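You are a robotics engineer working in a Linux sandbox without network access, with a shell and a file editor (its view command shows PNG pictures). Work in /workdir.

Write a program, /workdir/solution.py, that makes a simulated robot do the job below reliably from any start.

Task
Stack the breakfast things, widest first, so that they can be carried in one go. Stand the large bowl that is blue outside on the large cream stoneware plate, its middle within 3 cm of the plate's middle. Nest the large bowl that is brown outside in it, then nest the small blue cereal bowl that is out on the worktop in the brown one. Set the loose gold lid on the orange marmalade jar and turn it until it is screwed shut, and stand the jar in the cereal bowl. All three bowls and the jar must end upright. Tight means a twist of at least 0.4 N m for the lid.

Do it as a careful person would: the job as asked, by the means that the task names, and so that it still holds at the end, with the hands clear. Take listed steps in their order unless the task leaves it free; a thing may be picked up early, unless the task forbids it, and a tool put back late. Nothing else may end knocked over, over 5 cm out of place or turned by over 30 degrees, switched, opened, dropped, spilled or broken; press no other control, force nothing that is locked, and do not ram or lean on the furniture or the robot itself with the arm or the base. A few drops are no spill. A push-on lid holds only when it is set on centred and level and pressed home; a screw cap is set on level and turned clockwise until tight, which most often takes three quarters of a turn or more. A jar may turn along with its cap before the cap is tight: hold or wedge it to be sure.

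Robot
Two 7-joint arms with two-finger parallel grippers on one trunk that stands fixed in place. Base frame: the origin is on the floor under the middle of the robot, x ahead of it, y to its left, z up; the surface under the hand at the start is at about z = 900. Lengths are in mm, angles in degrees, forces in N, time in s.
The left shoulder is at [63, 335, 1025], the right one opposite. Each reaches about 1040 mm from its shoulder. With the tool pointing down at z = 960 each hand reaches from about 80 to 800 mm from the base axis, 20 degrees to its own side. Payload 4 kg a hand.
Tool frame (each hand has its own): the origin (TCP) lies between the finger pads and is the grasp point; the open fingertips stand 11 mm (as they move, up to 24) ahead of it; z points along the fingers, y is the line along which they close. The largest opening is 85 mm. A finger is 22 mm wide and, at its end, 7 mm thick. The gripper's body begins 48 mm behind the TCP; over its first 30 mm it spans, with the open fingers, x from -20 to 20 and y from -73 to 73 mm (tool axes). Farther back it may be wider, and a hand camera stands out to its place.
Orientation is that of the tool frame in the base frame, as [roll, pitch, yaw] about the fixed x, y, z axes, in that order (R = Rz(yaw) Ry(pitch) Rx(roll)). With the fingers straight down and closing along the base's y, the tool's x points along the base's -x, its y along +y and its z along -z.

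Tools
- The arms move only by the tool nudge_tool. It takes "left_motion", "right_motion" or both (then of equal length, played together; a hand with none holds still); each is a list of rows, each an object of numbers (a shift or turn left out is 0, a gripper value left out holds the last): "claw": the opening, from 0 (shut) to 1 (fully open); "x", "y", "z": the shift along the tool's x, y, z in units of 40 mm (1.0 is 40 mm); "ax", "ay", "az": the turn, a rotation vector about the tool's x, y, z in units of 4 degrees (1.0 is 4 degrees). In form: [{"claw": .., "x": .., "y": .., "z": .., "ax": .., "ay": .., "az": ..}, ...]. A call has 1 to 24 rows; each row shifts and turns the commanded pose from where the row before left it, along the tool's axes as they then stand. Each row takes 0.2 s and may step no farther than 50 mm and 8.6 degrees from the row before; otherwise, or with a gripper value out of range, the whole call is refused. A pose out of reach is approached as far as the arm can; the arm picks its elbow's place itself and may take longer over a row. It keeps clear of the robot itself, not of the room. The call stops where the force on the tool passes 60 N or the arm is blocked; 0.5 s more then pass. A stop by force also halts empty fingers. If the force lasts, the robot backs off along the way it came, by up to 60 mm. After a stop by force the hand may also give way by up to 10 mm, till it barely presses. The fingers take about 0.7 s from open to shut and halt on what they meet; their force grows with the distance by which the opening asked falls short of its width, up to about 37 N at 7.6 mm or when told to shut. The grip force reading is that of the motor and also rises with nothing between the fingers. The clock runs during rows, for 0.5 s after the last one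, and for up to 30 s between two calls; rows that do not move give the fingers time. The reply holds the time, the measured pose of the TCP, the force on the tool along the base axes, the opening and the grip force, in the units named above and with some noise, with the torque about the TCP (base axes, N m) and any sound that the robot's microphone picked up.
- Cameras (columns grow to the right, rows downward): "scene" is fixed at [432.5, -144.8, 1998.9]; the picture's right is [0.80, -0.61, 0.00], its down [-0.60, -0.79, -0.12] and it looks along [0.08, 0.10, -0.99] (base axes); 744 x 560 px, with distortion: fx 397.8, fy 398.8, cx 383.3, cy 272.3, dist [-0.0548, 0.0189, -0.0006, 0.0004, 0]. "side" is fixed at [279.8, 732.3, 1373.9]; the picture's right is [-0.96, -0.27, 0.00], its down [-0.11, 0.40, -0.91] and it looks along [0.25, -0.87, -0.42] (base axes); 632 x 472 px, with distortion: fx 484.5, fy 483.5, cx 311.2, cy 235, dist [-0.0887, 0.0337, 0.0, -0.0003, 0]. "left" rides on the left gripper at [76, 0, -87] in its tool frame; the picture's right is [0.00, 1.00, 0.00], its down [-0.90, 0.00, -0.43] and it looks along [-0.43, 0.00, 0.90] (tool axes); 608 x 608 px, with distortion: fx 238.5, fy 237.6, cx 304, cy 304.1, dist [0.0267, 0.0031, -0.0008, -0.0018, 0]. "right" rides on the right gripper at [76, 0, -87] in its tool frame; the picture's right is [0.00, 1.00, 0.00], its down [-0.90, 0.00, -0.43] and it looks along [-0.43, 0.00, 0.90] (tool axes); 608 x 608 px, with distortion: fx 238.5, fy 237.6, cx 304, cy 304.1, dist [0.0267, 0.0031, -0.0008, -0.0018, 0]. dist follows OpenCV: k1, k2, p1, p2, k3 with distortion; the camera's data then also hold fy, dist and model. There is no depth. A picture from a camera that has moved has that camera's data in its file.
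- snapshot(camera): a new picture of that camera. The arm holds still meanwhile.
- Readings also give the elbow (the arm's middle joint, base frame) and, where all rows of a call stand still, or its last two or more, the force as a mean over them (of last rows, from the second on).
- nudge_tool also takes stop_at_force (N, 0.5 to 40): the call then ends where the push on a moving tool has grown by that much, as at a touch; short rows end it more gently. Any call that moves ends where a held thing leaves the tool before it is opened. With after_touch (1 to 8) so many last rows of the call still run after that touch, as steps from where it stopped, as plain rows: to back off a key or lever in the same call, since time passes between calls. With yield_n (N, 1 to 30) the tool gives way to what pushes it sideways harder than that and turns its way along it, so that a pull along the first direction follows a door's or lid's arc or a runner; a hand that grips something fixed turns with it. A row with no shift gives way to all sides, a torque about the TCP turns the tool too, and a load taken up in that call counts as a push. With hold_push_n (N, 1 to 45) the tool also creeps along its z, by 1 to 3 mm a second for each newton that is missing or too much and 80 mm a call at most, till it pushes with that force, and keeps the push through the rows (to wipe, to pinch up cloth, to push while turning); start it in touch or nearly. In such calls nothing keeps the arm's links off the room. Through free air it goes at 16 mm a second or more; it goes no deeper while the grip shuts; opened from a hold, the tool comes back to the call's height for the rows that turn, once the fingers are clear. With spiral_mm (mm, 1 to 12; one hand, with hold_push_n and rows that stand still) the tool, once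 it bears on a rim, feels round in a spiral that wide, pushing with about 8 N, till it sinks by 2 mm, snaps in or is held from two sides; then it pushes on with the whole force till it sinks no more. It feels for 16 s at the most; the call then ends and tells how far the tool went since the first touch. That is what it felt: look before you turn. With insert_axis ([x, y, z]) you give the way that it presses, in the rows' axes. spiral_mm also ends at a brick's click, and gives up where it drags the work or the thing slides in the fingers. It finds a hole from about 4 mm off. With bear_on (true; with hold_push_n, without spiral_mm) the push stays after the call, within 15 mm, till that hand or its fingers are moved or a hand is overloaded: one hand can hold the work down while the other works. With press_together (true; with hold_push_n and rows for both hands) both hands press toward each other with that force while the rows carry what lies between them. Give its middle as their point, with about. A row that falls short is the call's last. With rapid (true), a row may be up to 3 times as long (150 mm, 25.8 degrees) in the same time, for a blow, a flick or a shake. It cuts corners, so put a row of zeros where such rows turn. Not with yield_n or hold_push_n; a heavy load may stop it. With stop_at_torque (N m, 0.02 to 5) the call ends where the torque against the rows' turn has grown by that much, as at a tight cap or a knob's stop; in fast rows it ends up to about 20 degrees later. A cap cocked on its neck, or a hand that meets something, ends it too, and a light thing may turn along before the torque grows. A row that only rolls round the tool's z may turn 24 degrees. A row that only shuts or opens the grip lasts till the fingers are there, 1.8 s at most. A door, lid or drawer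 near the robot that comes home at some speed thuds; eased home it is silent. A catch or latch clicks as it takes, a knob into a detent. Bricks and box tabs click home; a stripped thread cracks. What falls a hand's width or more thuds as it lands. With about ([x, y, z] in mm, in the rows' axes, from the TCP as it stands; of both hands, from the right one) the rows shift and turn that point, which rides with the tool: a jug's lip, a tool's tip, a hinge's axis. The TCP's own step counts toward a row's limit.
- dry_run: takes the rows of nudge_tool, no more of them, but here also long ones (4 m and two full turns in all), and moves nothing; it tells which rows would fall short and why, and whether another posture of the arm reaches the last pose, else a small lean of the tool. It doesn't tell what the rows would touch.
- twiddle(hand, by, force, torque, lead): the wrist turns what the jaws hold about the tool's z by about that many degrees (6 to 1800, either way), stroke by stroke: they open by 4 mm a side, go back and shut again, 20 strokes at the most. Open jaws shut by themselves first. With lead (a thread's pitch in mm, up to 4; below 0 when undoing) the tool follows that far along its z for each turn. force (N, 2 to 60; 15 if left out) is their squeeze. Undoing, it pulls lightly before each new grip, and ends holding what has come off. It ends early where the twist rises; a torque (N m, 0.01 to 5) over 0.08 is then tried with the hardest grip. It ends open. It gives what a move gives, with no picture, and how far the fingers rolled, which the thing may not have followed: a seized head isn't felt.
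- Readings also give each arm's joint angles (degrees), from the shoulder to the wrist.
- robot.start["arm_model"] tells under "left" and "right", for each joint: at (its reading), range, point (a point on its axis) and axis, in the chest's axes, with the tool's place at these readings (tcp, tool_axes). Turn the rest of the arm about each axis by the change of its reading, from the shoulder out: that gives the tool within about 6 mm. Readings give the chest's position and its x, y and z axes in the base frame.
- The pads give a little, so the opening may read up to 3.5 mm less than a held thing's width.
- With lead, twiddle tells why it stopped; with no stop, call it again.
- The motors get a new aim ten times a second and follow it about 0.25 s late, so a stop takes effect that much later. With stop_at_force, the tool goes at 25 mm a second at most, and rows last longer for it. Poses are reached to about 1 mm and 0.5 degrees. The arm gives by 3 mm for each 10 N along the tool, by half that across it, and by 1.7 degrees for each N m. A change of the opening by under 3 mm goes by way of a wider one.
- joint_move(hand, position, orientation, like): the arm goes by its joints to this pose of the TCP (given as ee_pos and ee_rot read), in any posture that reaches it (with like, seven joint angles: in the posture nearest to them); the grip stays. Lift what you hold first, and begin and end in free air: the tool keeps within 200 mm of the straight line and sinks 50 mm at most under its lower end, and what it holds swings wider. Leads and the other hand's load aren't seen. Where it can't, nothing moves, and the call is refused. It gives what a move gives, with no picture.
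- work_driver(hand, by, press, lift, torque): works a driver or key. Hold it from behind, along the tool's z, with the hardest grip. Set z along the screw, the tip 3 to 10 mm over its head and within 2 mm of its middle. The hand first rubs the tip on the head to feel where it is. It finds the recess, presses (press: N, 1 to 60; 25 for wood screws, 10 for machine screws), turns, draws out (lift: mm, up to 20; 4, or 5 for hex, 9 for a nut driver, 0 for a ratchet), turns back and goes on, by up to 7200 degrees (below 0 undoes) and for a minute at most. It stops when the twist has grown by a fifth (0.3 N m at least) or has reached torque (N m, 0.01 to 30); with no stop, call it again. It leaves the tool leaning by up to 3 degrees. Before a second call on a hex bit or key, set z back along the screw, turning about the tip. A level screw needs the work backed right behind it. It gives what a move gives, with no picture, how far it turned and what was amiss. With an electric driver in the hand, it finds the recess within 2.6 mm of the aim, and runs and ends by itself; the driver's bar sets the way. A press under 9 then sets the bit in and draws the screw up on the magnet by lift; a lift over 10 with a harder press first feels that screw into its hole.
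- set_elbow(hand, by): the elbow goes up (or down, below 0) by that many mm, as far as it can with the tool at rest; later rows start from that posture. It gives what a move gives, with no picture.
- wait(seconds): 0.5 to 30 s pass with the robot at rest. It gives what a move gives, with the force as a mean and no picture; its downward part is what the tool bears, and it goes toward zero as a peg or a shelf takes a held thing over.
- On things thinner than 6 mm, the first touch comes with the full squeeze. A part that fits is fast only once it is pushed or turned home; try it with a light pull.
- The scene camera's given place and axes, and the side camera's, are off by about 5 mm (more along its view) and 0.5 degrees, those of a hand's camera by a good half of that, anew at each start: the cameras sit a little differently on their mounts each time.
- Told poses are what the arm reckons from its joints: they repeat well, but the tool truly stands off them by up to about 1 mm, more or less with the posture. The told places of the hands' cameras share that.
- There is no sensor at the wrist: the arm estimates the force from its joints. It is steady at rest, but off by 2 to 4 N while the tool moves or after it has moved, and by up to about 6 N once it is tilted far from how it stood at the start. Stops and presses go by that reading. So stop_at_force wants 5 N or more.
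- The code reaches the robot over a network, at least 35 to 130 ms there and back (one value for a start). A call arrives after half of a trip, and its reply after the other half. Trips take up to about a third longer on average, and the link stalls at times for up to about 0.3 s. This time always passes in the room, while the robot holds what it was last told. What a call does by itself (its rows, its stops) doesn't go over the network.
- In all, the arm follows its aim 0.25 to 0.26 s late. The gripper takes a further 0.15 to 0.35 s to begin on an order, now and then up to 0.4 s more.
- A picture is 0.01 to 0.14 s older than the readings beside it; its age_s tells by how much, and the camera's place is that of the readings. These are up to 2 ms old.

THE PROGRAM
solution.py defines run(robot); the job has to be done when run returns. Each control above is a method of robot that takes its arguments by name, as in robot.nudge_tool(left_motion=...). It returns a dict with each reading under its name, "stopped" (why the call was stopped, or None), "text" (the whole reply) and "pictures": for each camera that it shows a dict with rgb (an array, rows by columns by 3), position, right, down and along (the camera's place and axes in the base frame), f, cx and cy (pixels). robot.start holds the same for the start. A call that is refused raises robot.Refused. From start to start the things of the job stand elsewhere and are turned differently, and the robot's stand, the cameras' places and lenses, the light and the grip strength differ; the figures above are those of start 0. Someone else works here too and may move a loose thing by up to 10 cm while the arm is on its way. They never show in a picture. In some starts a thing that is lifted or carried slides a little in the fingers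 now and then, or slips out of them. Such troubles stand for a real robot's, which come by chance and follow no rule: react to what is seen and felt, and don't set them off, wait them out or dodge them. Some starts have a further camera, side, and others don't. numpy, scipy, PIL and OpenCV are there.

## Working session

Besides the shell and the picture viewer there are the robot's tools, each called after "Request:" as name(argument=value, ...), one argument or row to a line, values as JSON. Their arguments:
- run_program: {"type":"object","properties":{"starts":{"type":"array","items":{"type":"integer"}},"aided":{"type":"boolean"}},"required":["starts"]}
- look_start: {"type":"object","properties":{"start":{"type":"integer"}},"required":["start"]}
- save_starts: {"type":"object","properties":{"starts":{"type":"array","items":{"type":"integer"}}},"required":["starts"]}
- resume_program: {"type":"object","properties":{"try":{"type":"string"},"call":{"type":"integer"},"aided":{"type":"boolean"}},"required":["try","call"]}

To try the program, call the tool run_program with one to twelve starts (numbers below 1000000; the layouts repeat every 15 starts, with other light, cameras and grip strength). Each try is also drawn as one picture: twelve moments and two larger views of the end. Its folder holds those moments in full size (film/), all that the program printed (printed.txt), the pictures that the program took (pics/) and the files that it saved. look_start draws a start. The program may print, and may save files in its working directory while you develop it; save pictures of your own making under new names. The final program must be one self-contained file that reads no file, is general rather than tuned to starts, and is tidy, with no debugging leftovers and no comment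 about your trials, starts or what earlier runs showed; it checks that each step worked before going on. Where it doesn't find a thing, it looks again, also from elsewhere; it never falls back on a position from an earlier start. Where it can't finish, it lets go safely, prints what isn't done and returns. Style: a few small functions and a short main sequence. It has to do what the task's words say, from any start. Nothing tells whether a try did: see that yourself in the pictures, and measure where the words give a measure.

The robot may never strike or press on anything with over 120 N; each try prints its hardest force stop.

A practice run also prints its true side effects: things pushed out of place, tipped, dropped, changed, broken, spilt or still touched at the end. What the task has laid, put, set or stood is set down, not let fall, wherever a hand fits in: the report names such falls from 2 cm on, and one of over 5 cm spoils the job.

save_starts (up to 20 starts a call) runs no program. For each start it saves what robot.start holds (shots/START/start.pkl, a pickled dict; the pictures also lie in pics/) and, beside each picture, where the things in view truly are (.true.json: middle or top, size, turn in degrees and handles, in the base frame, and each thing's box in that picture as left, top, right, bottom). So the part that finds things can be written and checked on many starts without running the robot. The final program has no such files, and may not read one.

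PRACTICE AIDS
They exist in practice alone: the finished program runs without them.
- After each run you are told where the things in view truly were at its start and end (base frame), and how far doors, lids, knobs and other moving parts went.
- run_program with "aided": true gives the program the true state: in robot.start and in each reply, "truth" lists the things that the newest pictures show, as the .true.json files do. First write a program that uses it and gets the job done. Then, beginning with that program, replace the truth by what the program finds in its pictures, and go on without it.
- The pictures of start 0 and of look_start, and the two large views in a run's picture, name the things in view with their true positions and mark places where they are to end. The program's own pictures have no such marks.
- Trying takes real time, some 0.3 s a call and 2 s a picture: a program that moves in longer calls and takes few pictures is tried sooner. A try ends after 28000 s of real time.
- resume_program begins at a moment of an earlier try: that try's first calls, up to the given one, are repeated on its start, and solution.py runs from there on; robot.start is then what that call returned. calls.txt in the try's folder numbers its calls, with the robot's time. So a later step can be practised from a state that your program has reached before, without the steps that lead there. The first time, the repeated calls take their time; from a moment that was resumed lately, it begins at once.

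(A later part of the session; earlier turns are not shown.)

```bash
cd /workdir && python3 -c "
import pickle,json,glob
for s in range(20):
    d=pickle.load(open(f'shots/{s}/start.pkl','rb'))
    print('START',s,list(d['pictures']),d['left_ee_pos'],d['right_ee_pos'],d['chest position'], d['pictures']['scene']['position'],d['pictures']['scene']['f'],d['pictures']['scene']['rgb'].shape,d['pictures']['left']['f'])
    seen={}
    for f in glob.glob(f'shots/{s}/pics/*.true.json'):
        t=json.load(open(f))
        t=t if isinstance(t,list) else t.get('things',t)
        for o in t:
            seen[json.dumps({k:v for k,v in o.items() if k!='box'})]=1
    for k in sorted(seen): print('   ',k)
"
```

```text
START 0 ['scene', 'right', 'left', 'side'] [337.6, 165.9, 1226.2] [326.7, -185.9, 1190.7] [-0.1, 0.1, 1024.7] [ 432.5 -144.8 1998.9] 397.8 (560, 744, 3) 238.5
    {"name": "cereal bowl", "centre": [821.0, 100.0, 934.0], "size": [150.0, 148.0, 68.0], "yaw": -83.0, "tilt": 0, "foot_top_z": [900.0, 968.0]}
    {"name": "dirty bowl", "top": [821.0, 100.0, 908.0], "size": [54.0, 54.0], "yaw": -83.0}
    {"name": "large stoneware plate", "centre": [440.0, -100.0, 912.0], "size": [279.0, 279.0, 24.0], "yaw": -90.0, "tilt": 0, "foot_top_z": [900.0, 924.0]}
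    {"name": "lid", "centre": [630.0, 130.0, 907.0], "size": [61.0, 61.0, 14.0], "yaw": -90.0, "tilt": 0, "foot_top_z": [900.0, 914.0]}
    {"name": "mug", "centre": [400.0, 382.0, 947.0], "size": [116.0, 78.0, 95.0], "yaw": -90.0, "tilt": 0, "foot_top_z": [900.0, 995.0], "handles": [[400.0, 328.0, 955.0]]}
    {"name": "orange marmalade jar", "centre": [630.0, -10.0, 951.0], "size": [72.0, 72.0, 103.0], "yaw": -90.0, "tilt": 0, "foot_top_z": [900.0, 1003.0]}
    {"name": "serving bowl brown", "top": [420.0, -380.0, 908.0], "size": [73.0, 73.0], "yaw": -90.0}
    {"name": "serving bowl", "centre": [420.0, -380.0, 950.0], "size": [210.0, 207.0, 100.0], "yaw": -90.0, "tilt": 0, "foot_top_z": [900.0, 1000.0]}
    {"name": "serving bowl", "centre": [420.0, 170.0, 950.0], "size": [220.0, 217.0, 100.0], "yaw": -90.0, "tilt": 0, "foot_top_z": [900.0, 1000.0]}
    {"name": "serving bowl", "top": [420.0, 170.0, 908.0], "size": [77.0, 77.0], "yaw": -90.0}
START 1 ['scene', 'right', 'left', 'side'] [333.6, 173.3, 1191.5] [337.3, -166.4, 1191.1] [-0.1, 0.1, 1024.7] [ 294.7 -145.  1996.1] 439.6 (560, 744, 3) 238.5
    {"name": "cereal bowl", "centre": [793.0, 174.0, 934.0], "size": [150.0, 148.0, 68.0], "yaw": -88.0, "tilt": 0, "foot_top_z": [900.0, 968.0]}
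    {"name": "dirty bowl", "top": [793.0, 174.0, 908.0], "size": [54.0, 54.0], "yaw": -88.0}
    {"name": "large stoneware plate", "centre": [427.0, -60.0, 912.0], "size": [279.0, 279.0, 24.0], "yaw": 85.0, "tilt": 0, "foot_top_z": [900.0, 924.0]}
    {"name": "lid", "centre": [630.0, 180.0, 907.0], "size": [61.0, 61.0, 14.0], "yaw": -90.0, "tilt": 0, "foot_top_z": [900.0, 914.0]}
    {"name": "mug", "centre": [400.0, 432.0, 947.0], "size": [116.0, 78.0, 95.0], "yaw": -90.0, "tilt": 0, "foot_top_z": [900.0, 995.0], "handles": [[400.0, 378.0, 955.0]]}
    {"name": "orange marmalade jar", "centre": [630.0, 40.0, 951.0], "size": [72.0, 72.0, 103.0], "yaw": -90.0, "tilt": 0, "foot_top_z": [900.0, 1003.0]}
    {"name": "serving bowl brown", "top": [411.0, -441.0, 908.0], "size": [73.0, 73.0], "yaw": 9.0}
    {"name": "serving bowl", "centre": [411.0, -441.0, 950.0], "size": [210.0, 207.0, 100.0], "yaw": 9.0, "tilt": 0, "foot_top_z": [900.0, 1000.0]}
    {"name": "serving bowl", "centre": [457.0, 231.0, 950.0], "size": [220.0, 217.0, 100.0], "yaw": -91.0, "tilt": 0, "foot_top_z": [900.0, 1000.0]}
    {"name": "serving bowl", "top": [457.0, 231.0, 908.0], "size": [77.0, 77.0], "yaw": -91.0}
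START 2 ['scene', 'right', 'left', 'side'] [369.1, 273.3, 1191.5] [369.0, -74.3, 1191.0] [0.1, -0.1, 1024.8] [ 608.5 -135.2 1980.4] 527.7 (560, 744, 3) 238.5
    {"name": "cereal bowl", "centre": [808.0, 250.0, 934.0], "size": [150.0, 148.0, 68.0], "yaw": 93.0, "tilt": 0, "foot_top_z": [900.0, 968.0]}
    {"name": "dirty bowl", "top": [808.0, 250.0, 908.0], "size": [54.0, 54.0], "yaw": 93.0}
    {"name": "large stoneware plate", "centre": [490.0, 0.0, 912.0], "size": [279.0, 279.0, 24.0], "yaw": -90.0, "tilt": 0, "foot_top_z": [900.0, 924.0]}
    {"name": "lid", "centre": [680.0, 230.0, 907.0], "size": [61.0, 61.0, 14.0], "yaw": -90.0, "tilt": 0, "foot_top_z": [900.0, 914.0]}
    {"name": "mug", "centre": [450.0, 482.0, 947.0], "size": [116.0, 78.0, 95.0], "yaw": -90.0, "tilt": 0, "foot_top_z": [900.0, 995.0], "handles": [[450.0, 428.0, 955.0]]}
    {"name": "orange marmalade jar", "centre": [680.0, 90.0, 951.0], "size": [72.0, 72.0, 103.0], "yaw": -90.0, "tilt": 0, "foot_top_z": [900.0, 1003.0]}
    {"name": "serving bowl brown", "top": [470.0, -280.0, 908.0], "size": [73.0, 73.0], "yaw": -90.0}
    {"name": "serving bowl", "centre": [470.0, -280.0, 950.0], "size": [210.0, 207.0, 100.0], "yaw": -90.0, "tilt": 0, "foot_top_z": [900.0, 1000.0]}
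    {"name": "serving bowl", "centre": [470.0, 270.0, 950.0], "size": [220.0, 217.0, 100.0], "yaw": -90.0, "tilt": 0, "foot_top_z": [900.0, 1000.0]}
    {"name": "serving bowl", "top": [470.0, 270.0, 908.0], "size": [77.0, 77.0], "yaw": -90.0}
START 3 ['scene', 'right', 'left', 'side'] [346.9, 145.1, 1190.9] [343.4, -153.9, 1190.9] [0.0, -0.0, 1024.8] [ 595.6   92.2 2006.8] 514.7 (560, 744, 3) 238.5
    {"name": "cereal bowl", "centre": [775.0, 120.0, 934.0], "size": [150.0, 148.0, 68.0], "yaw": -90.0, "tilt": 0, "foot_top_z": [900.0, 968.0]}
    {"name": "dirty bowl", "top": [775.0, 120.0, 908.0], "size": [54.0, 54.0], "yaw": -90.0}
    {"name": "large stoneware plate", "centre": [390.0, -100.0, 912.0], "size": [279.0, 279.0, 24.0], "yaw": -90.0, "tilt": 0, "foot_top_z": [900.0, 924.0]}
    {"name": "lid", "centre": [580.0, 130.0, 907.0], "size": [61.0, 61.0, 14.0], "yaw": -90.0, "tilt": 0, "foot_top_z": [900.0, 914.0]}
    {"name": "mug", "centre": [350.0, 382.0, 947.0], "size": [116.0, 78.0, 95.0], "yaw": -90.0, "tilt": 0, "foot_top_z": [900.0, 995.0], "handles": [[350.0, 328.0, 955.0]]}
    {"name": "orange marmalade jar", "centre": [580.0, -10.0, 951.0], "size": [72.0, 72.0, 103.0], "yaw": -90.0, "tilt": 0, "foot_top_z": [900.0, 1003.0]}
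    {"name": "serving bowl brown", "top": [364.0, -439.0, 908.0], "size": [73.0, 73.0], "yaw": 95.0}
    {"name": "serving bowl", "centre": [340.0, 183.0, 950.0], "size": [220.0, 217.0, 100.0], "yaw": -95.0, "tilt": 0, "foot_top_z": [900.0, 1000.0]}
    {"name": "serving bowl", "centre": [364.0, -439.0, 950.0], "size": [210.0, 207.0, 100.0], "yaw": 95.0, "tilt": 0, "foot_top_z": [900.0, 1000.0]}
    {"name": "serving bowl", "top": [340.0, 183.0, 908.0], "size": [77.0, 77.0], "yaw": -95.0}
START 4 ['scene', 'right', 'left', 'side'] [353.1, 130.0, 1191.0] [342.7, -156.2, 1191.1] [0.1, -0.2, 1024.8] [ 420.7 -213.4 2006.3] 466.0 (560, 744, 3) 238.5
    {"name": "cereal bowl", "centre": [850.0, 154.0, 934.0], "size": [150.0, 148.0, 68.0], "yaw": 162.0, "tilt": 0, "foot_top_z": [900.0, 968.0]}
    {"name": "dirty bowl", "top": [850.0, 154.0, 908.0], "size": [54.0, 54.0], "yaw": 162.0}
    {"name": "large stoneware plate", "centre": [468.0, -63.0, 912.0], "size": [279.0, 279.0, 24.0], "yaw": 88.0, "tilt": 0, "foot_top_z": [900.0, 924.0]}
    {"name": "lid", "centre": [680.0, 180.0, 907.0], "size": [61.0, 61.0, 14.0], "yaw": -90.0, "tilt": 0, "foot_top_z": [900.0, 914.0]}
    {"name": "mug", "centre": [450.0, 432.0, 947.0], "size": [116.0, 78.0, 95.0], "yaw": -90.0, "tilt": 0, "foot_top_z": [900.0, 995.0], "handles": [[450.0, 378.0, 955.0]]}
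    {"name": "orange marmalade jar", "centre": [680.0, 40.0, 951.0], "size": [72.0, 72.0, 103.0], "yaw": -90.0, "tilt": 0, "foot_top_z": [900.0, 1003.0]}
    {"name": "serving bowl brown", "top": [450.0, -415.0, 908.0], "size": [73.0, 73.0], "yaw": -176.0}
    {"name": "serving bowl", "centre": [450.0, -415.0, 950.0], "size": [210.0, 207.0, 100.0], "yaw": -176.0, "tilt": 0, "foot_top_z": [900.0, 1000.0]}
    {"name": "serving bowl", "centre": [470.0, 220.0, 950.0], "size": [220.0, 217.0, 100.0], "yaw": -90.0, "tilt": 0, "foot_top_z": [900.0, 1000.0]}
    {"name": "serving bowl", "top": [470.0, 220.0, 908.0], "size": [77.0, 77.0], "yaw": -90.0}
START 5 ['scene', 'right', 'left', 'side'] [340.3, 160.0, 1221.3] [357.8, -114.7, 1191.5] [0.0, 0.1, 1024.7] [ 445.1 -409.9 1987.2] 462.1 (560, 744, 3) 238.5
    {"name": "cereal bowl", "centre": [730.0, 181.0, 934.0], "size": [150.0, 148.0, 68.0], "yaw": 12.0, "tilt": 0, "foot_top_z": [900.0, 968.0]}
    {"name": "dirty bowl", "top": [730.0, 181.0, 908.0], "size": [54.0, 54.0], "yaw": 12.0}
    {"name": "large stoneware plate", "centre": [390.0, -50.0, 912.0], "size": [279.0, 279.0, 24.0], "yaw": -90.0, "tilt": 0, "foot_top_z": [900.0, 924.0]}
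    {"name": "lid", "centre": [580.0, 180.0, 907.0], "size": [61.0, 61.0, 14.0], "yaw": -90.0, "tilt": 0, "foot_top_z": [900.0, 914.0]}
    {"name": "mug", "centre": [350.0, 432.0, 947.0], "size": [116.0, 78.0, 95.0], "yaw": -90.0, "tilt": 0, "foot_top_z": [900.0, 995.0], "handles": [[350.0, 378.0, 955.0]]}
    {"name": "orange marmalade jar", "centre": [580.0, 40.0, 951.0], "size": [72.0, 72.0, 103.0], "yaw": -90.0, "tilt": 0, "foot_top_z": [900.0, 1003.0]}
    {"name": "serving bowl brown", "top": [339.0, -441.0, 908.0], "size": [73.0, 73.0], "yaw": -97.0}
    {"name": "serving bowl", "centre": [339.0, -441.0, 950.0], "size": [210.0, 207.0, 100.0], "yaw": -97.0, "tilt": 0, "foot_top_z": [900.0, 1000.0]}
    {"name": "serving bowl", "centre": [359.0, 234.0, 950.0], "size": [220.0, 217.0, 100.0], "yaw": 92.0, "tilt": 0, "foot_top_z": [900.0, 1000.0]}
    {"name": "serving bowl", "top": [359.0, 234.0, 908.0], "size": [77.0, 77.0], "yaw": 92.0}
START 6 ['scene', 'right', 'left', 'side'] [348.3, 140.3, 1191.1] [360.0, -111.7, 1230.9] [0.0, 0.0, 1024.9] [ 540.6  137.9 1981. ] 446.8 (560, 744, 3) 238.5
    {"name": "cereal bowl", "centre": [801.0, 180.0, 934.0], "size": [150.0, 148.0, 68.0], "yaw": -12.0, "tilt": 0, "foot_top_z": [900.0, 968.0]}
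    {"name": "dirty bowl", "top": [801.0, 180.0, 908.0], "size": [54.0, 54.0], "yaw": -12.0}
    {"name": "large stoneware plate", "centre": [440.0, -50.0, 912.0], "size": [279.0, 279.0, 24.0], "yaw": -90.0, "tilt": 0, "foot_top_z": [900.0, 924.0]}
    {"name": "lid", "centre": [630.0, 180.0, 907.0], "size": [61.0, 61.0, 14.0], "yaw": -90.0, "tilt": 0, "foot_top_z": [900.0, 914.0]}
    {"name": "mug", "centre": [400.0, 432.0, 947.0], "size": [116.0, 78.0, 95.0], "yaw": -90.0, "tilt": 0, "foot_top_z": [900.0, 995.0], "handles": [[400.0, 378.0, 955.0]]}
    {"name": "orange marmalade jar", "centre": [630.0, 40.0, 951.0], "size": [72.0, 72.0, 103.0], "yaw": -90.0, "tilt": 0, "foot_top_z": [900.0, 1003.0]}
    {"name": "serving bowl brown", "top": [387.0, -353.0, 908.0], "size": [73.0, 73.0], "yaw": 156.0}
    {"name": "serving bowl", "centre": [387.0, -353.0, 950.0], "size": [210.0, 207.0, 100.0], "yaw": 156.0, "tilt": 0, "foot_top_z": [900.0, 1000.0]}
    {"name": "serving bowl", "centre": [420.0, 220.0, 950.0], "size": [220.0, 217.0, 100.0], "yaw": -90.0, "tilt": 0, "foot_top_z": [900.0, 1000.0]}
    {"name": "serving bowl", "top": [420.0, 220.0, 908.0], "size": [77.0, 77.0], "yaw": -90.0}
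START 7 ['scene', 'right', 'left', 'side'] [349.6, 138.2, 1190.9] [362.4, -101.4, 1217.5] [-0.1, 0.1, 1024.9] [ 558.9   95.3 1994.7] 466.3 (560, 744, 3) 238.5
    {"name": "cereal bowl", "centre": [788.0, 169.0, 934.0], "size": [150.0, 148.0, 68.0], "yaw": 80.0, "tilt": 0, "foot_top_z": [900.0, 968.0]}
    {"name": "dirty bowl", "top": [788.0, 169.0, 908.0], "size": [54.0, 54.0], "yaw": 80.0}
    {"name": "large stoneware plate", "centre": [440.0, -50.0, 912.0], "size": [279.0, 279.0, 24.0], "yaw": -90.0, "tilt": 0, "foot_top_z": [900.0, 924.0]}
    {"name": "lid", "centre": [630.0, 180.0, 907.0], "size": [61.0, 61.0, 14.0], "yaw": -90.0, "tilt": 0, "foot_top_z": [900.0, 914.0]}
    {"name": "mug", "centre": [400.0, 432.0, 947.0], "size": [116.0, 78.0, 95.0], "yaw": -90.0, "tilt": 0, "foot_top_z": [900.0, 995.0], "handles": [[400.0, 378.0, 955.0]]}
    {"name": "orange marmalade jar", "centre": [630.0, 40.0, 951.0], "size": [72.0, 72.0, 103.0], "yaw": -90.0, "tilt": 0, "foot_top_z": [900.0, 1003.0]}
    {"name": "serving bowl brown", "top": [375.0, -347.0, 908.0], "size": [73.0, 73.0], "yaw": -174.0}
    {"name": "serving bowl", "centre": [375.0, -347.0, 950.0], "size": [210.0, 207.0, 100.0], "yaw": -174.0, "tilt": 0, "foot_top_z": [900.0, 1000.0]}
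    {"name": "serving bowl", "centre": [420.0, 220.0, 950.0], "size": [220.0, 217.0, 100.0], "yaw": -90.0, "tilt": 0, "foot_top_z": [900.0, 1000.0]}
    {"name": "serving bowl", "top": [420.0, 220.0, 908.0], "size": [77.0, 77.0], "yaw": -90.0}
START 8 ['scene', 'right', 'left', 'side'] [345.3, 149.5, 1191.1] [340.7, -158.3, 1191.4] [-0.1, -0.1, 1024.8] [ 523.4  325.  2298.3] 729.5 (560, 744, 3) 238.5
    {"name": "cereal bowl", "centre": [790.0, 158.0, 934.0], "size": [150.0, 148.0, 68.0], "yaw": 21.0, "tilt": 0, "foot_top_z": [900.0, 968.0]}
    {"name": "dirty bowl", "top": [790.0, 158.0, 908.0], "size": [54.0, 54.0], "yaw": 21.0}
    {"name": "large stoneware plate", "centre": [440.0, -50.0, 912.0], "size": [279.0, 279.0, 24.0], "yaw": -90.0, "tilt": 0, "foot_top_z": [900.0, 924.0]}
    {"name": "lid", "centre": [630.0, 180.0, 907.0], "size": [61.0, 61.0, 14.0], "yaw": -90.0, "tilt": 0, "foot_top_z": [900.0, 914.0]}
    {"name": "mug", "centre": [400.0, 432.0, 947.0], "size": [116.0, 78.0, 95.0], "yaw": -90.0, "tilt": 0, "foot_top_z": [900.0, 995.0], "handles": [[400.0, 378.0, 955.0]]}
    {"name": "orange marmalade jar", "centre": [630.0, 40.0, 951.0], "size": [72.0, 72.0, 103.0], "yaw": -90.0, "tilt": 0, "foot_top_z": [900.0, 1003.0]}
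    {"name": "serving bowl brown", "top": [405.0, -319.0, 908.0], "size": [73.0, 73.0], "yaw": 7.0}
    {"name": "serving bowl", "centre": [377.0, 232.0, 950.0], "size": [220.0, 217.0, 100.0], "yaw": -88.0, "tilt": 0, "foot_top_z": [900.0, 1000.0]}
    {"name": "serving bowl", "centre": [405.0, -319.0, 950.0], "size": [210.0, 207.0, 100.0], "yaw": 7.0, "tilt": 0, "foot_top_z": [900.0, 1000.0]}
    {"name": "serving bowl", "top": [377.0, 232.0, 908.0], "size": [77.0, 77.0], "yaw": -88.0}
START 9 ['scene', 'right', 'left', 'side'] [305.2, 218.6, 1219.4] [355.4, -124.7, 1190.5] [-0.1, -0.2, 1024.7] [ 405.7 -402.  1964.7] 484.3 (560, 744, 3) 238.5
    {"name": "cereal bowl", "centre": [748.0, 157.0, 934.0], "size": [150.0, 148.0, 68.0], "yaw": 170.0, "tilt": 0, "foot_top_z": [900.0, 968.0]}
    {"name": "dirty bowl", "top": [748.0, 157.0, 908.0], "size": [54.0, 54.0], "yaw": 170.0}
    {"name": "large stoneware plate", "centre": [390.0, -50.0, 912.0], "size": [279.0, 279.0, 24.0], "yaw": -90.0, "tilt": 0, "foot_top_z": [900.0, 924.0]}
    {"name": "lid", "centre": [580.0, 180.0, 907.0], "size": [61.0, 61.0, 14.0], "yaw": -90.0, "tilt": 0, "foot_top_z": [900.0, 914.0]}
    {"name": "mug", "centre": [350.0, 432.0, 947.0], "size": [116.0, 78.0, 95.0], "yaw": -90.0, "tilt": 0, "foot_top_z": [900.0, 995.0], "handles": [[350.0, 378.0, 955.0]]}
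    {"name": "orange marmalade jar", "centre": [591.0, 274.0, 951.0], "size": [72.0, 72.0, 103.0], "yaw": 2.0, "tilt": 0, "foot_top_z": [900.0, 1003.0]}
    {"name": "serving bowl brown", "top": [354.0, -373.0, 908.0], "size": [73.0, 73.0], "yaw": -86.0}
    {"name": "serving bowl", "centre": [354.0, -373.0, 950.0], "size": [210.0, 207.0, 100.0], "yaw": -86.0, "tilt": 0, "foot_top_z": [900.0, 1000.0]}
    {"name": "serving bowl", "centre": [398.0, 225.0, 950.0], "size": [220.0, 217.0, 100.0], "yaw": -96.0, "tilt": 0, "foot_top_z": [900.0, 1000.0]}
< truncated lines 110-111 >
    {"name": "cereal bowl", "centre": [745.0, 163.0, 934.0], "size": [150.0, 148.0, 68.0], "yaw": -122.0, "tilt": 0, "foot_top_z": [900.0, 968.0]}
    {"name": "dirty bowl", "top": [745.0, 163.0, 908.0], "size": [54.0, 54.0], "yaw": -122.0}
    {"name": "large stoneware plate", "centre": [390.0, -50.0, 912.0], "size": [279.0, 279.0, 24.0], "yaw": -90.0, "tilt": 0, "foot_top_z": [900.0, 924.0]}
    {"name": "lid", "centre": [580.0, 180.0, 907.0], "size": [61.0, 61.0, 14.0], "yaw": -90.0, "tilt": 0, "foot_top_z": [900.0, 914.0]}
    {"name": "mug", "centre": [350.0, 432.0, 947.0], "size": [116.0, 78.0, 95.0], "yaw": -90.0, "tilt": 0, "foot_top_z": [900.0, 995.0], "handles": [[350.0, 378.0, 955.0]]}
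    {"name": "notepad", "centre": [547.0, -420.0, 904.0], "size": [130.0, 90.0, 8.0], "yaw": -90.0, "tilt": 0, "foot_top_z": [900.0, 908.0]}
    {"name": "orange marmalade jar", "centre": [580.0, 40.0, 951.0], "size": [72.0, 72.0, 103.0], "yaw": -90.0, "tilt": 0, "foot_top_z": [900.0, 1003.0]}
    {"name": "serving bowl brown", "top": [367.0, -397.0, 908.0], "size": [73.0, 73.0], "yaw": -97.0}
    {"name": "serving bowl", "centre": [367.0, -397.0, 950.0], "size": [210.0, 207.0, 100.0], "yaw": -97.0, "tilt": 0, "foot_top_z": [900.0, 1000.0]}
    {"name": "serving bowl", "centre": [370.0, 220.0, 950.0], "size": [220.0, 217.0, 100.0], "yaw": -90.0, "tilt": 0, "foot_top_z": [900.0, 1000.0]}
    {"name": "serving bowl", "top": [370.0, 220.0, 908.0], "size": [77.0, 77.0], "yaw": -90.0}
START 11 ['scene', 'right', 'left', 'side'] [358.9, 112.6, 1191.1] [346.1, -147.4, 1218.7] [0.1, 0.0, 1024.6] [ 555.2  -82.4 2016.8] 391.2 (560, 744, 3) 238.5
    {"name": "cereal bowl", "centre": [821.0, 94.0, 934.0], "size": [150.0, 148.0, 68.0], "yaw": -177.0, "tilt": 0, "foot_top_z": [900.0, 968.0]}
    {"name": "dirty bowl", "top": [821.0, 94.0, 908.0], "size": [54.0, 54.0], "yaw": -177.0}
    {"name": "large stoneware plate", "centre": [433.0, -158.0, 912.0], "size": [279.0, 279.0, 24.0], "yaw": -177.0, "tilt": 0, "foot_top_z": [900.0, 924.0]}
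    {"name": "lid", "centre": [630.0, 130.0, 907.0], "size": [61.0, 61.0, 14.0], "yaw": -90.0, "tilt": 0, "foot_top_z": [900.0, 914.0]}
    {"name": "mug", "centre": [400.0, 382.0, 947.0], "size": [116.0, 78.0, 95.0], "yaw": -90.0, "tilt": 0, "foot_top_z": [900.0, 995.0], "handles": [[400.0, 328.0, 955.0]]}
    {"name": "orange marmalade jar", "centre": [630.0, -10.0, 951.0], "size": [72.0, 72.0, 103.0], "yaw": -90.0, "tilt": 0, "foot_top_z": [900.0, 1003.0]}
    {"name": "serving bowl brown", "top": [399.0, -437.0, 908.0], "size": [73.0, 73.0], "yaw": 98.0}
    {"name": "serving bowl", "centre": [399.0, -437.0, 950.0], "size": [210.0, 207.0, 100.0], "yaw": 98.0, "tilt": 0, "foot_top_z": [900.0, 1000.0]}
    {"name": "serving bowl", "centre": [415.0, 149.0, 950.0], "size": [220.0, 217.0, 100.0], "yaw": -83.0, "tilt": 0, "foot_top_z": [900.0, 1000.0]}
    {"name": "serving bowl", "top": [415.0, 149.0, 908.0], "size": [77.0, 77.0], "yaw": -83.0}
START 12 ['scene', 'right', 'left', 'side'] [336.5, 167.0, 1191.2] [346.4, -145.4, 1190.8] [-0.1, -0.1, 1024.8] [ 471.1 -273.8 1985.4] 487.9 (560, 744, 3) 238.5
    {"name": "cereal bowl", "centre": [709.0, 168.0, 934.0], "size": [150.0, 148.0, 68.0], "yaw": 175.0, "tilt": 0, "foot_top_z": [900.0, 968.0]}
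    {"name": "dirty bowl", "top": [709.0, 168.0, 908.0], "size": [54.0, 54.0], "yaw": 175.0}
    {"name": "large stoneware plate", "centre": [390.0, -50.0, 912.0], "size": [279.0, 279.0, 24.0], "yaw": -90.0, "tilt": 0, "foot_top_z": [900.0, 924.0]}
    {"name": "lid", "centre": [580.0, 180.0, 907.0], "size": [61.0, 61.0, 14.0], "yaw": -90.0, "tilt": 0, "foot_top_z": [900.0, 914.0]}
    {"name": "mug", "centre": [350.0, 432.0, 947.0], "size": [116.0, 78.0, 95.0], "yaw": -90.0, "tilt": 0, "foot_top_z": [900.0, 995.0], "handles": [[350.0, 378.0, 955.0]]}
    {"name": "notepad", "centre": [547.0, -420.0, 904.0], "size": [130.0, 90.0, 8.0], "yaw": -90.0, "tilt": 0, "foot_top_z": [900.0, 908.0]}
    {"name": "orange marmalade jar", "centre": [580.0, 40.0, 951.0], "size": [72.0, 72.0, 103.0], "yaw": -90.0, "tilt": 0, "foot_top_z": [900.0, 1003.0]}
    {"name": "serving bowl brown", "top": [334.0, -385.0, 908.0], "size": [73.0, 73.0], "yaw": -2.0}
    {"name": "serving bowl", "centre": [334.0, -385.0, 950.0], "size": [210.0, 207.0, 100.0], "yaw": -2.0, "tilt": 0, "foot_top_z": [900.0, 1000.0]}
    {"name": "serving bowl", "centre": [370.0, 220.0, 950.0], "size": [220.0, 217.0, 100.0], "yaw": -90.0, "tilt": 0, "foot_top_z": [900.0, 1000.0]}
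    {"name": "serving bowl", "top": [370.0, 220.0, 908.0], "size": [77.0, 77.0], "yaw": -90.0}
START 13 ['scene', 'right', 'left', 'side'] [309.2, 214.0, 1260.0] [362.1, -102.8, 1190.9] [0.0, -0.0, 1024.8] [ 351.8  -77.1 1995.8] 448.7 (560, 744, 3) 238.5
    {"name": "cereal bowl", "centre": [875.0, 220.0, 934.0], "size": [150.0, 148.0, 68.0], "yaw": -90.0, "tilt": 0, "foot_top_z": [900.0, 968.0]}
    {"name": "dirty bowl", "top": [875.0, 220.0, 908.0], "size": [54.0, 54.0], "yaw": -90.0}
    {"name": "large stoneware plate", "centre": [490.0, 0.0, 912.0], "size": [279.0, 279.0, 24.0], "yaw": -90.0, "tilt": 0, "foot_top_z": [900.0, 924.0]}
    {"name": "mug", "centre": [450.0, 482.0, 947.0], "size": [116.0, 78.0, 95.0], "yaw": -90.0, "tilt": 0, "foot_top_z": [900.0, 995.0], "handles": [[450.0, 428.0, 955.0]]}
    {"name": "orange marmalade jar", "centre": [680.0, 90.0, 951.0], "size": [72.0, 72.0, 103.0], "yaw": -90.0, "tilt": 0, "foot_top_z": [900.0, 1003.0]}
    {"name": "serving bowl brown", "top": [446.0, -333.0, 908.0], "size": [73.0, 73.0], "yaw": -113.0}
    {"name": "serving bowl", "centre": [446.0, -333.0, 950.0], "size": [210.0, 207.0, 100.0], "yaw": -113.0, "tilt": 0, "foot_top_z": [900.0, 1000.0]}
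    {"name": "serving bowl", "centre": [450.0, 262.0, 950.0], "size": [220.0, 217.0, 100.0], "yaw": 1.0, "tilt": 0, "foot_top_z": [900.0, 1000.0]}
    {"name": "serving bowl", "top": [450.0, 262.0, 908.0], "size": [77.0, 77.0], "yaw": 1.0}
START 14 ['scene', 'right', 'left', 'side'] [358.0, 114.5, 1191.0] [328.2, -182.3, 1231.8] [-0.1, 0.0, 1024.9] [ 591.7  177.  1968.1] 551.3 (560, 744, 3) 238.5
    {"name": "cereal bowl", "centre": [799.0, 126.0, 934.0], "size": [150.0, 148.0, 68.0], "yaw": 69.0, "tilt": 0, "foot_top_z": [900.0, 968.0]}
    {"name": "dirty bowl", "top": [799.0, 126.0, 908.0], "size": [54.0, 54.0], "yaw": 69.0}
    {"name": "large stoneware plate", "centre": [440.0, -100.0, 912.0], "size": [279.0, 279.0, 24.0], "yaw": -90.0, "tilt": 0, "foot_top_z": [900.0, 924.0]}
    {"name": "lid", "centre": [630.0, 130.0, 907.0], "size": [61.0, 61.0, 14.0], "yaw": -90.0, "tilt": 0, "foot_top_z": [900.0, 914.0]}
    {"name": "mug", "centre": [400.0, 382.0, 947.0], "size": [116.0, 78.0, 95.0], "yaw": -90.0, "tilt": 0, "foot_top_z": [900.0, 995.0], "handles": [[400.0, 328.0, 955.0]]}
    {"name": "orange marmalade jar", "centre": [630.0, -10.0, 951.0], "size": [72.0, 72.0, 103.0], "yaw": -90.0, "tilt": 0, "foot_top_z": [900.0, 1003.0]}
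    {"name": "serving bowl brown", "top": [394.0, -396.0, 908.0], "size": [73.0, 73.0], "yaw": -94.0}
    {"name": "serving bowl", "centre": [394.0, -396.0, 950.0], "size": [210.0, 207.0, 100.0], "yaw": -94.0, "tilt": 0, "foot_top_z": [900.0, 1000.0]}
    {"name": "serving bowl", "centre": [396.0, 170.0, 950.0], "size": [220.0, 217.0, 100.0], "yaw": -180.0, "tilt": 0, "foot_top_z": [900.0, 1000.0]}
    {"name": "serving bowl", "top": [396.0, 170.0, 908.0], "size": [77.0, 77.0], "yaw": -180.0}
START 15 ['scene', 'right', 'left', 'side'] [362.5, 100.5, 1190.9] [354.7, -124.4, 1191.2] [-0.0, -0.1, 1024.7] [ 400.2  148.9 1960.2] 463.2 (560, 744, 3) 238.5
    {"name": "cereal bowl", "centre": [821.0, 100.0, 934.0], "size": [150.0, 148.0, 68.0], "yaw": -83.0, "tilt": 0, "foot_top_z": [900.0, 968.0]}
    {"name": "dirty bowl", "top": [821.0, 100.0, 908.0], "size": [54.0, 54.0], "yaw": -83.0}
    {"name": "large stoneware plate", "centre": [440.0, -100.0, 912.0], "size": [279.0, 279.0, 24.0], "yaw": -90.0, "tilt": 0, "foot_top_z": [900.0, 924.0]}
    {"name": "lid", "centre": [630.0, 130.0, 907.0], "size": [61.0, 61.0, 14.0], "yaw": -90.0, "tilt": 0, "foot_top_z": [900.0, 914.0]}
    {"name": "mug", "centre": [400.0, 382.0, 947.0], "size": [116.0, 78.0, 95.0], "yaw": -90.0, "tilt": 0, "foot_top_z": [900.0, 995.0], "handles": [[400.0, 328.0, 955.0]]}
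    {"name": "orange marmalade jar", "centre": [630.0, -10.0, 951.0], "size": [72.0, 72.0, 103.0], "yaw": -90.0, "tilt": 0, "foot_top_z": [900.0, 1003.0]}
    {"name": "serving bowl brown", "top": [420.0, -380.0, 908.0], "size": [73.0, 73.0], "yaw": -90.0}
    {"name": "serving bowl", "centre": [420.0, -380.0, 950.0], "size": [210.0, 207.0, 100.0], "yaw": -90.0, "tilt": 0, "foot_top_z": [900.0, 1000.0]}
    {"name": "serving bowl", "centre": [420.0, 170.0, 950.0], "size": [220.0, 217.0, 100.0], "yaw": -90.0, "tilt": 0, "foot_top_z": [900.0, 1000.0]}
    {"name": "serving bowl", "top": [420.0, 170.0, 908.0], "size": [77.0, 77.0], "yaw": -90.0}
START 16 ['scene', 'right', 'left', 'side'] [331.1, 178.1, 1219.8] [345.1, -149.8, 1191.1] [0.1, 0.2, 1025.0] [ 460.6 -208.7 2016.2] 443.4 (560, 744, 3) 238.5
    {"name": "cereal bowl", "centre": [793.0, 174.0, 934.0], "size": [150.0, 148.0, 68.0], "yaw": -88.0, "tilt": 0, "foot_top_z": [900.0, 968.0]}
    {"name": "dirty bowl", "top": [793.0, 174.0, 908.0], "size": [54.0, 54.0], "yaw": -88.0}
    {"name": "large stoneware plate", "centre": [427.0, -60.0, 912.0], "size": [279.0, 279.0, 24.0], "yaw": 85.0, "tilt": 0, "foot_top_z": [900.0, 924.0]}
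    {"name": "lid", "centre": [630.0, 180.0, 907.0], "size": [61.0, 61.0, 14.0], "yaw": -90.0, "tilt": 0, "foot_top_z": [900.0, 914.0]}
    {"name": "mug", "centre": [400.0, 432.0, 947.0], "size": [116.0, 78.0, 95.0], "yaw": -90.0, "tilt": 0, "foot_top_z": [900.0, 995.0], "handles": [[400.0, 378.0, 955.0]]}
    {"name": "orange marmalade jar", "centre": [630.0, 40.0, 951.0], "size": [72.0, 72.0, 103.0], "yaw": -90.0, "tilt": 0, "foot_top_z": [900.0, 1003.0]}
    {"name": "serving bowl brown", "top": [411.0, -441.0, 908.0], "size": [73.0, 73.0], "yaw": 9.0}
    {"name": "serving bowl", "centre": [411.0, -441.0, 950.0], "size": [210.0, 207.0, 100.0], "yaw": 9.0, "tilt": 0, "foot_top_z": [900.0, 1000.0]}
    {"name": "serving bowl", "centre": [457.0, 231.0, 950.0], "size": [220.0, 217.0, 100.0], "yaw": -91.0, "tilt": 0, "foot_top_z": [900.0, 1000.0]}
    {"name": "serving bowl", "top": [457.0, 231.0, 908.0], "size": [77.0, 77.0], "yaw": -91.0}
START 17 ['scene', 'right', 'left', 'side'] [338.8, 163.3, 1191.2] [366.6, -84.1, 1190.8] [-0.1, 0.0, 1024.7] [ 643.9  344.  1918.1] 550.8 (560, 744, 3) 238.5
    {"name": "cereal bowl", "centre": [808.0, 250.0, 934.0], "size": [150.0, 148.0, 68.0], "yaw": 93.0, "tilt": 0, "foot_top_z": [900.0, 968.0]}
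    {"name": "dirty bowl", "top": [808.0, 250.0, 908.0], "size": [54.0, 54.0], "yaw": 93.0}
    {"name": "large stoneware plate", "centre": [490.0, 0.0, 912.0], "size": [279.0, 279.0, 24.0], "yaw": -90.0, "tilt": 0, "foot_top_z": [900.0, 924.0]}
    {"name": "lid", "centre": [680.0, 230.0, 907.0], "size": [61.0, 61.0, 14.0], "yaw": -90.0, "tilt": 0, "foot_top_z": [900.0, 914.0]}
    {"name": "mug", "centre": [450.0, 482.0, 947.0], "size": [116.0, 78.0, 95.0], "yaw": -90.0, "tilt": 0, "foot_top_z": [900.0, 995.0], "handles": [[450.0, 428.0, 955.0]]}
    {"name": "orange marmalade jar", "centre": [680.0, 90.0, 951.0], "size": [72.0, 72.0, 103.0], "yaw": -90.0, "tilt": 0, "foot_top_z": [900.0, 1003.0]}
    {"name": "serving bowl brown", "top": [470.0, -280.0, 908.0], "size": [73.0, 73.0], "yaw": -90.0}
    {"name": "serving bowl", "centre": [470.0, -280.0, 950.0], "size": [210.0, 207.0, 100.0], "yaw": -90.0, "tilt": 0, "foot_top_z": [900.0, 1000.0]}
    {"name": "serving bowl", "centre": [470.0, 270.0, 950.0], "size": [220.0, 217.0, 100.0], "yaw": -90.0, "tilt": 0, "foot_top_z": [900.0, 1000.0]}
    {"name": "serving bowl", "top": [470.0, 270.0, 908.0], "size": [77.0, 77.0], "yaw": -90.0}
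START 18 ['scene', 'right', 'left', 'side'] [361.3, 105.5, 1191.0] [349.0, -140.5, 1233.5] [0.2, 0.2, 1024.8] [ 574.   149.1 1994.1] 516.8 (560, 744, 3) 238.5
    {"name": "cereal bowl", "centre": [775.0, 120.0, 934.0], "size": [150.0, 148.0, 68.0], "yaw": -90.0, "tilt": 0, "foot_top_z": [900.0, 968.0]}
    {"name": "dirty bowl", "top": [775.0, 120.0, 908.0], "size": [54.0, 54.0], "yaw": -90.0}
    {"name": "large stoneware plate", "centre": [390.0, -100.0, 912.0], "size": [279.0, 279.0, 24.0], "yaw": -90.0, "tilt": 0, "foot_top_z": [900.0, 924.0]}
    {"name": "lid", "centre": [580.0, 130.0, 907.0], "size": [61.0, 61.0, 14.0], "yaw": -90.0, "tilt": 0, "foot_top_z": [900.0, 914.0]}
    {"name": "mug", "centre": [350.0, 382.0, 947.0], "size": [116.0, 78.0, 95.0], "yaw": -90.0, "tilt": 0, "foot_top_z": [900.0, 995.0], "handles": [[350.0, 328.0, 955.0]]}
    {"name": "orange marmalade jar", "centre": [580.0, -10.0, 951.0], "size": [72.0, 72.0, 103.0], "yaw": -90.0, "tilt": 0, "foot_top_z": [900.0, 1003.0]}
    {"name": "serving bowl brown", "top": [364.0, -439.0, 908.0], "size": [73.0, 73.0], "yaw": 95.0}
    {"name": "serving bowl", "centre": [340.0, 183.0, 950.0], "size": [220.0, 217.0, 100.0], "yaw": -95.0, "tilt": 0, "foot_top_z": [900.0, 1000.0]}
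    {"name": "serving bowl", "centre": [364.0, -439.0, 950.0], "size": [210.0, 207.0, 100.0], "yaw": 95.0, "tilt": 0, "foot_top_z": [900.0, 1000.0]}
    {"name": "serving bowl", "top": [340.0, 183.0, 908.0], "size": [77.0, 77.0], "yaw": -95.0}
START 19 ['scene', 'right', 'left', 'side'] [328.1, 184.5, 1191.7] [347.7, -142.6, 1191.2] [-0.1, -0.1, 1024.8] [ 542.6 -224.1 2016.7] 486.4 (560, 744, 3) 238.5
    {"name": "cereal bowl", "centre": [850.0, 154.0, 934.0], "size": [150.0, 148.0, 68.0], "yaw": 162.0, "tilt": 0, "foot_top_z": [900.0, 968.0]}
    {"name": "dirty bowl", "top": [850.0, 154.0, 908.0], "size": [54.0, 54.0], "yaw": 162.0}
    {"name": "large stoneware plate", "centre": [468.0, -63.0, 912.0], "size": [279.0, 279.0, 24.0], "yaw": 88.0, "tilt": 0, "foot_top_z": [900.0, 924.0]}
    {"name": "mug", "centre": [450.0, 432.0, 947.0], "size": [116.0, 78.0, 95.0], "yaw": -90.0, "tilt": 0, "foot_top_z": [900.0, 995.0], "handles": [[450.0, 378.0, 955.0]]}
    {"name": "orange marmalade jar", "centre": [680.0, 40.0, 951.0], "size": [72.0, 72.0, 103.0], "yaw": -90.0, "tilt": 0, "foot_top_z": [900.0, 1003.0]}
    {"name": "serving bowl brown", "top": [450.0, -415.0, 908.0], "size": [73.0, 73.0], "yaw": -176.0}
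    {"name": "serving bowl", "centre": [450.0, -415.0, 950.0], "size": [210.0, 207.0, 100.0], "yaw": -176.0, "tilt": 0, "foot_top_z": [900.0, 1000.0]}
    {"name": "serving bowl", "centre": [470.0, 220.0, 950.0], "size": [220.0, 217.0, 100.0], "yaw": -90.0, "tilt": 0, "foot_top_z": [900.0, 1000.0]}
    {"name": "serving bowl", "top": [470.0, 220.0, 908.0], "size": [77.0, 77.0], "yaw": -90.0}
```

```bash
cd /workdir && mkdir -p dev tmp && cat > dev/mont.py <<'EOF'
import sys, cv2, numpy as np
def mont(imgs, cols, out, size=None):
    if size is None: size=(imgs[0].shape[1], imgs[0].shape[0])
    imgs=[cv2.resize(i,size,interpolation=cv2.INTER_AREA if size[0]<i.shape[1] else cv2.INTER_CUBIC) for i in imgs]
    while len(imgs)%cols: imgs.append(np.zeros_like(imgs[0]))
    cv2.imwrite(out,np.vstack([np.hstack(imgs[i:i+cols]) for i in range(0,len(imgs),cols)]))
if __name__=='__main__':
    out,cols,w=sys.argv[1],int(sys.argv[2]),int(sys.argv[3])
    ims=[cv2.imread(f) for f in sys.argv[4:]]
    mont(ims,cols,out,(w,int(w*ims[0].shape[0]/ims[0].shape[1])))
EOF
python3 dev/mont.py tmp/a.png 3 620 shots/{1,2,3,4,5,6,7,8,9}/pics/000_scene.png
python3 dev/mont.py tmp/b.png 3 620 shots/{10,11,12,13,14,15,16,17,19}/pics/000_scene.png
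python3 dev/mont.py tmp/c.png 3 620 shots/{0,1,2,4,5,9,11,12,13}/pics/000_side.png
```

```text
(no output)
```

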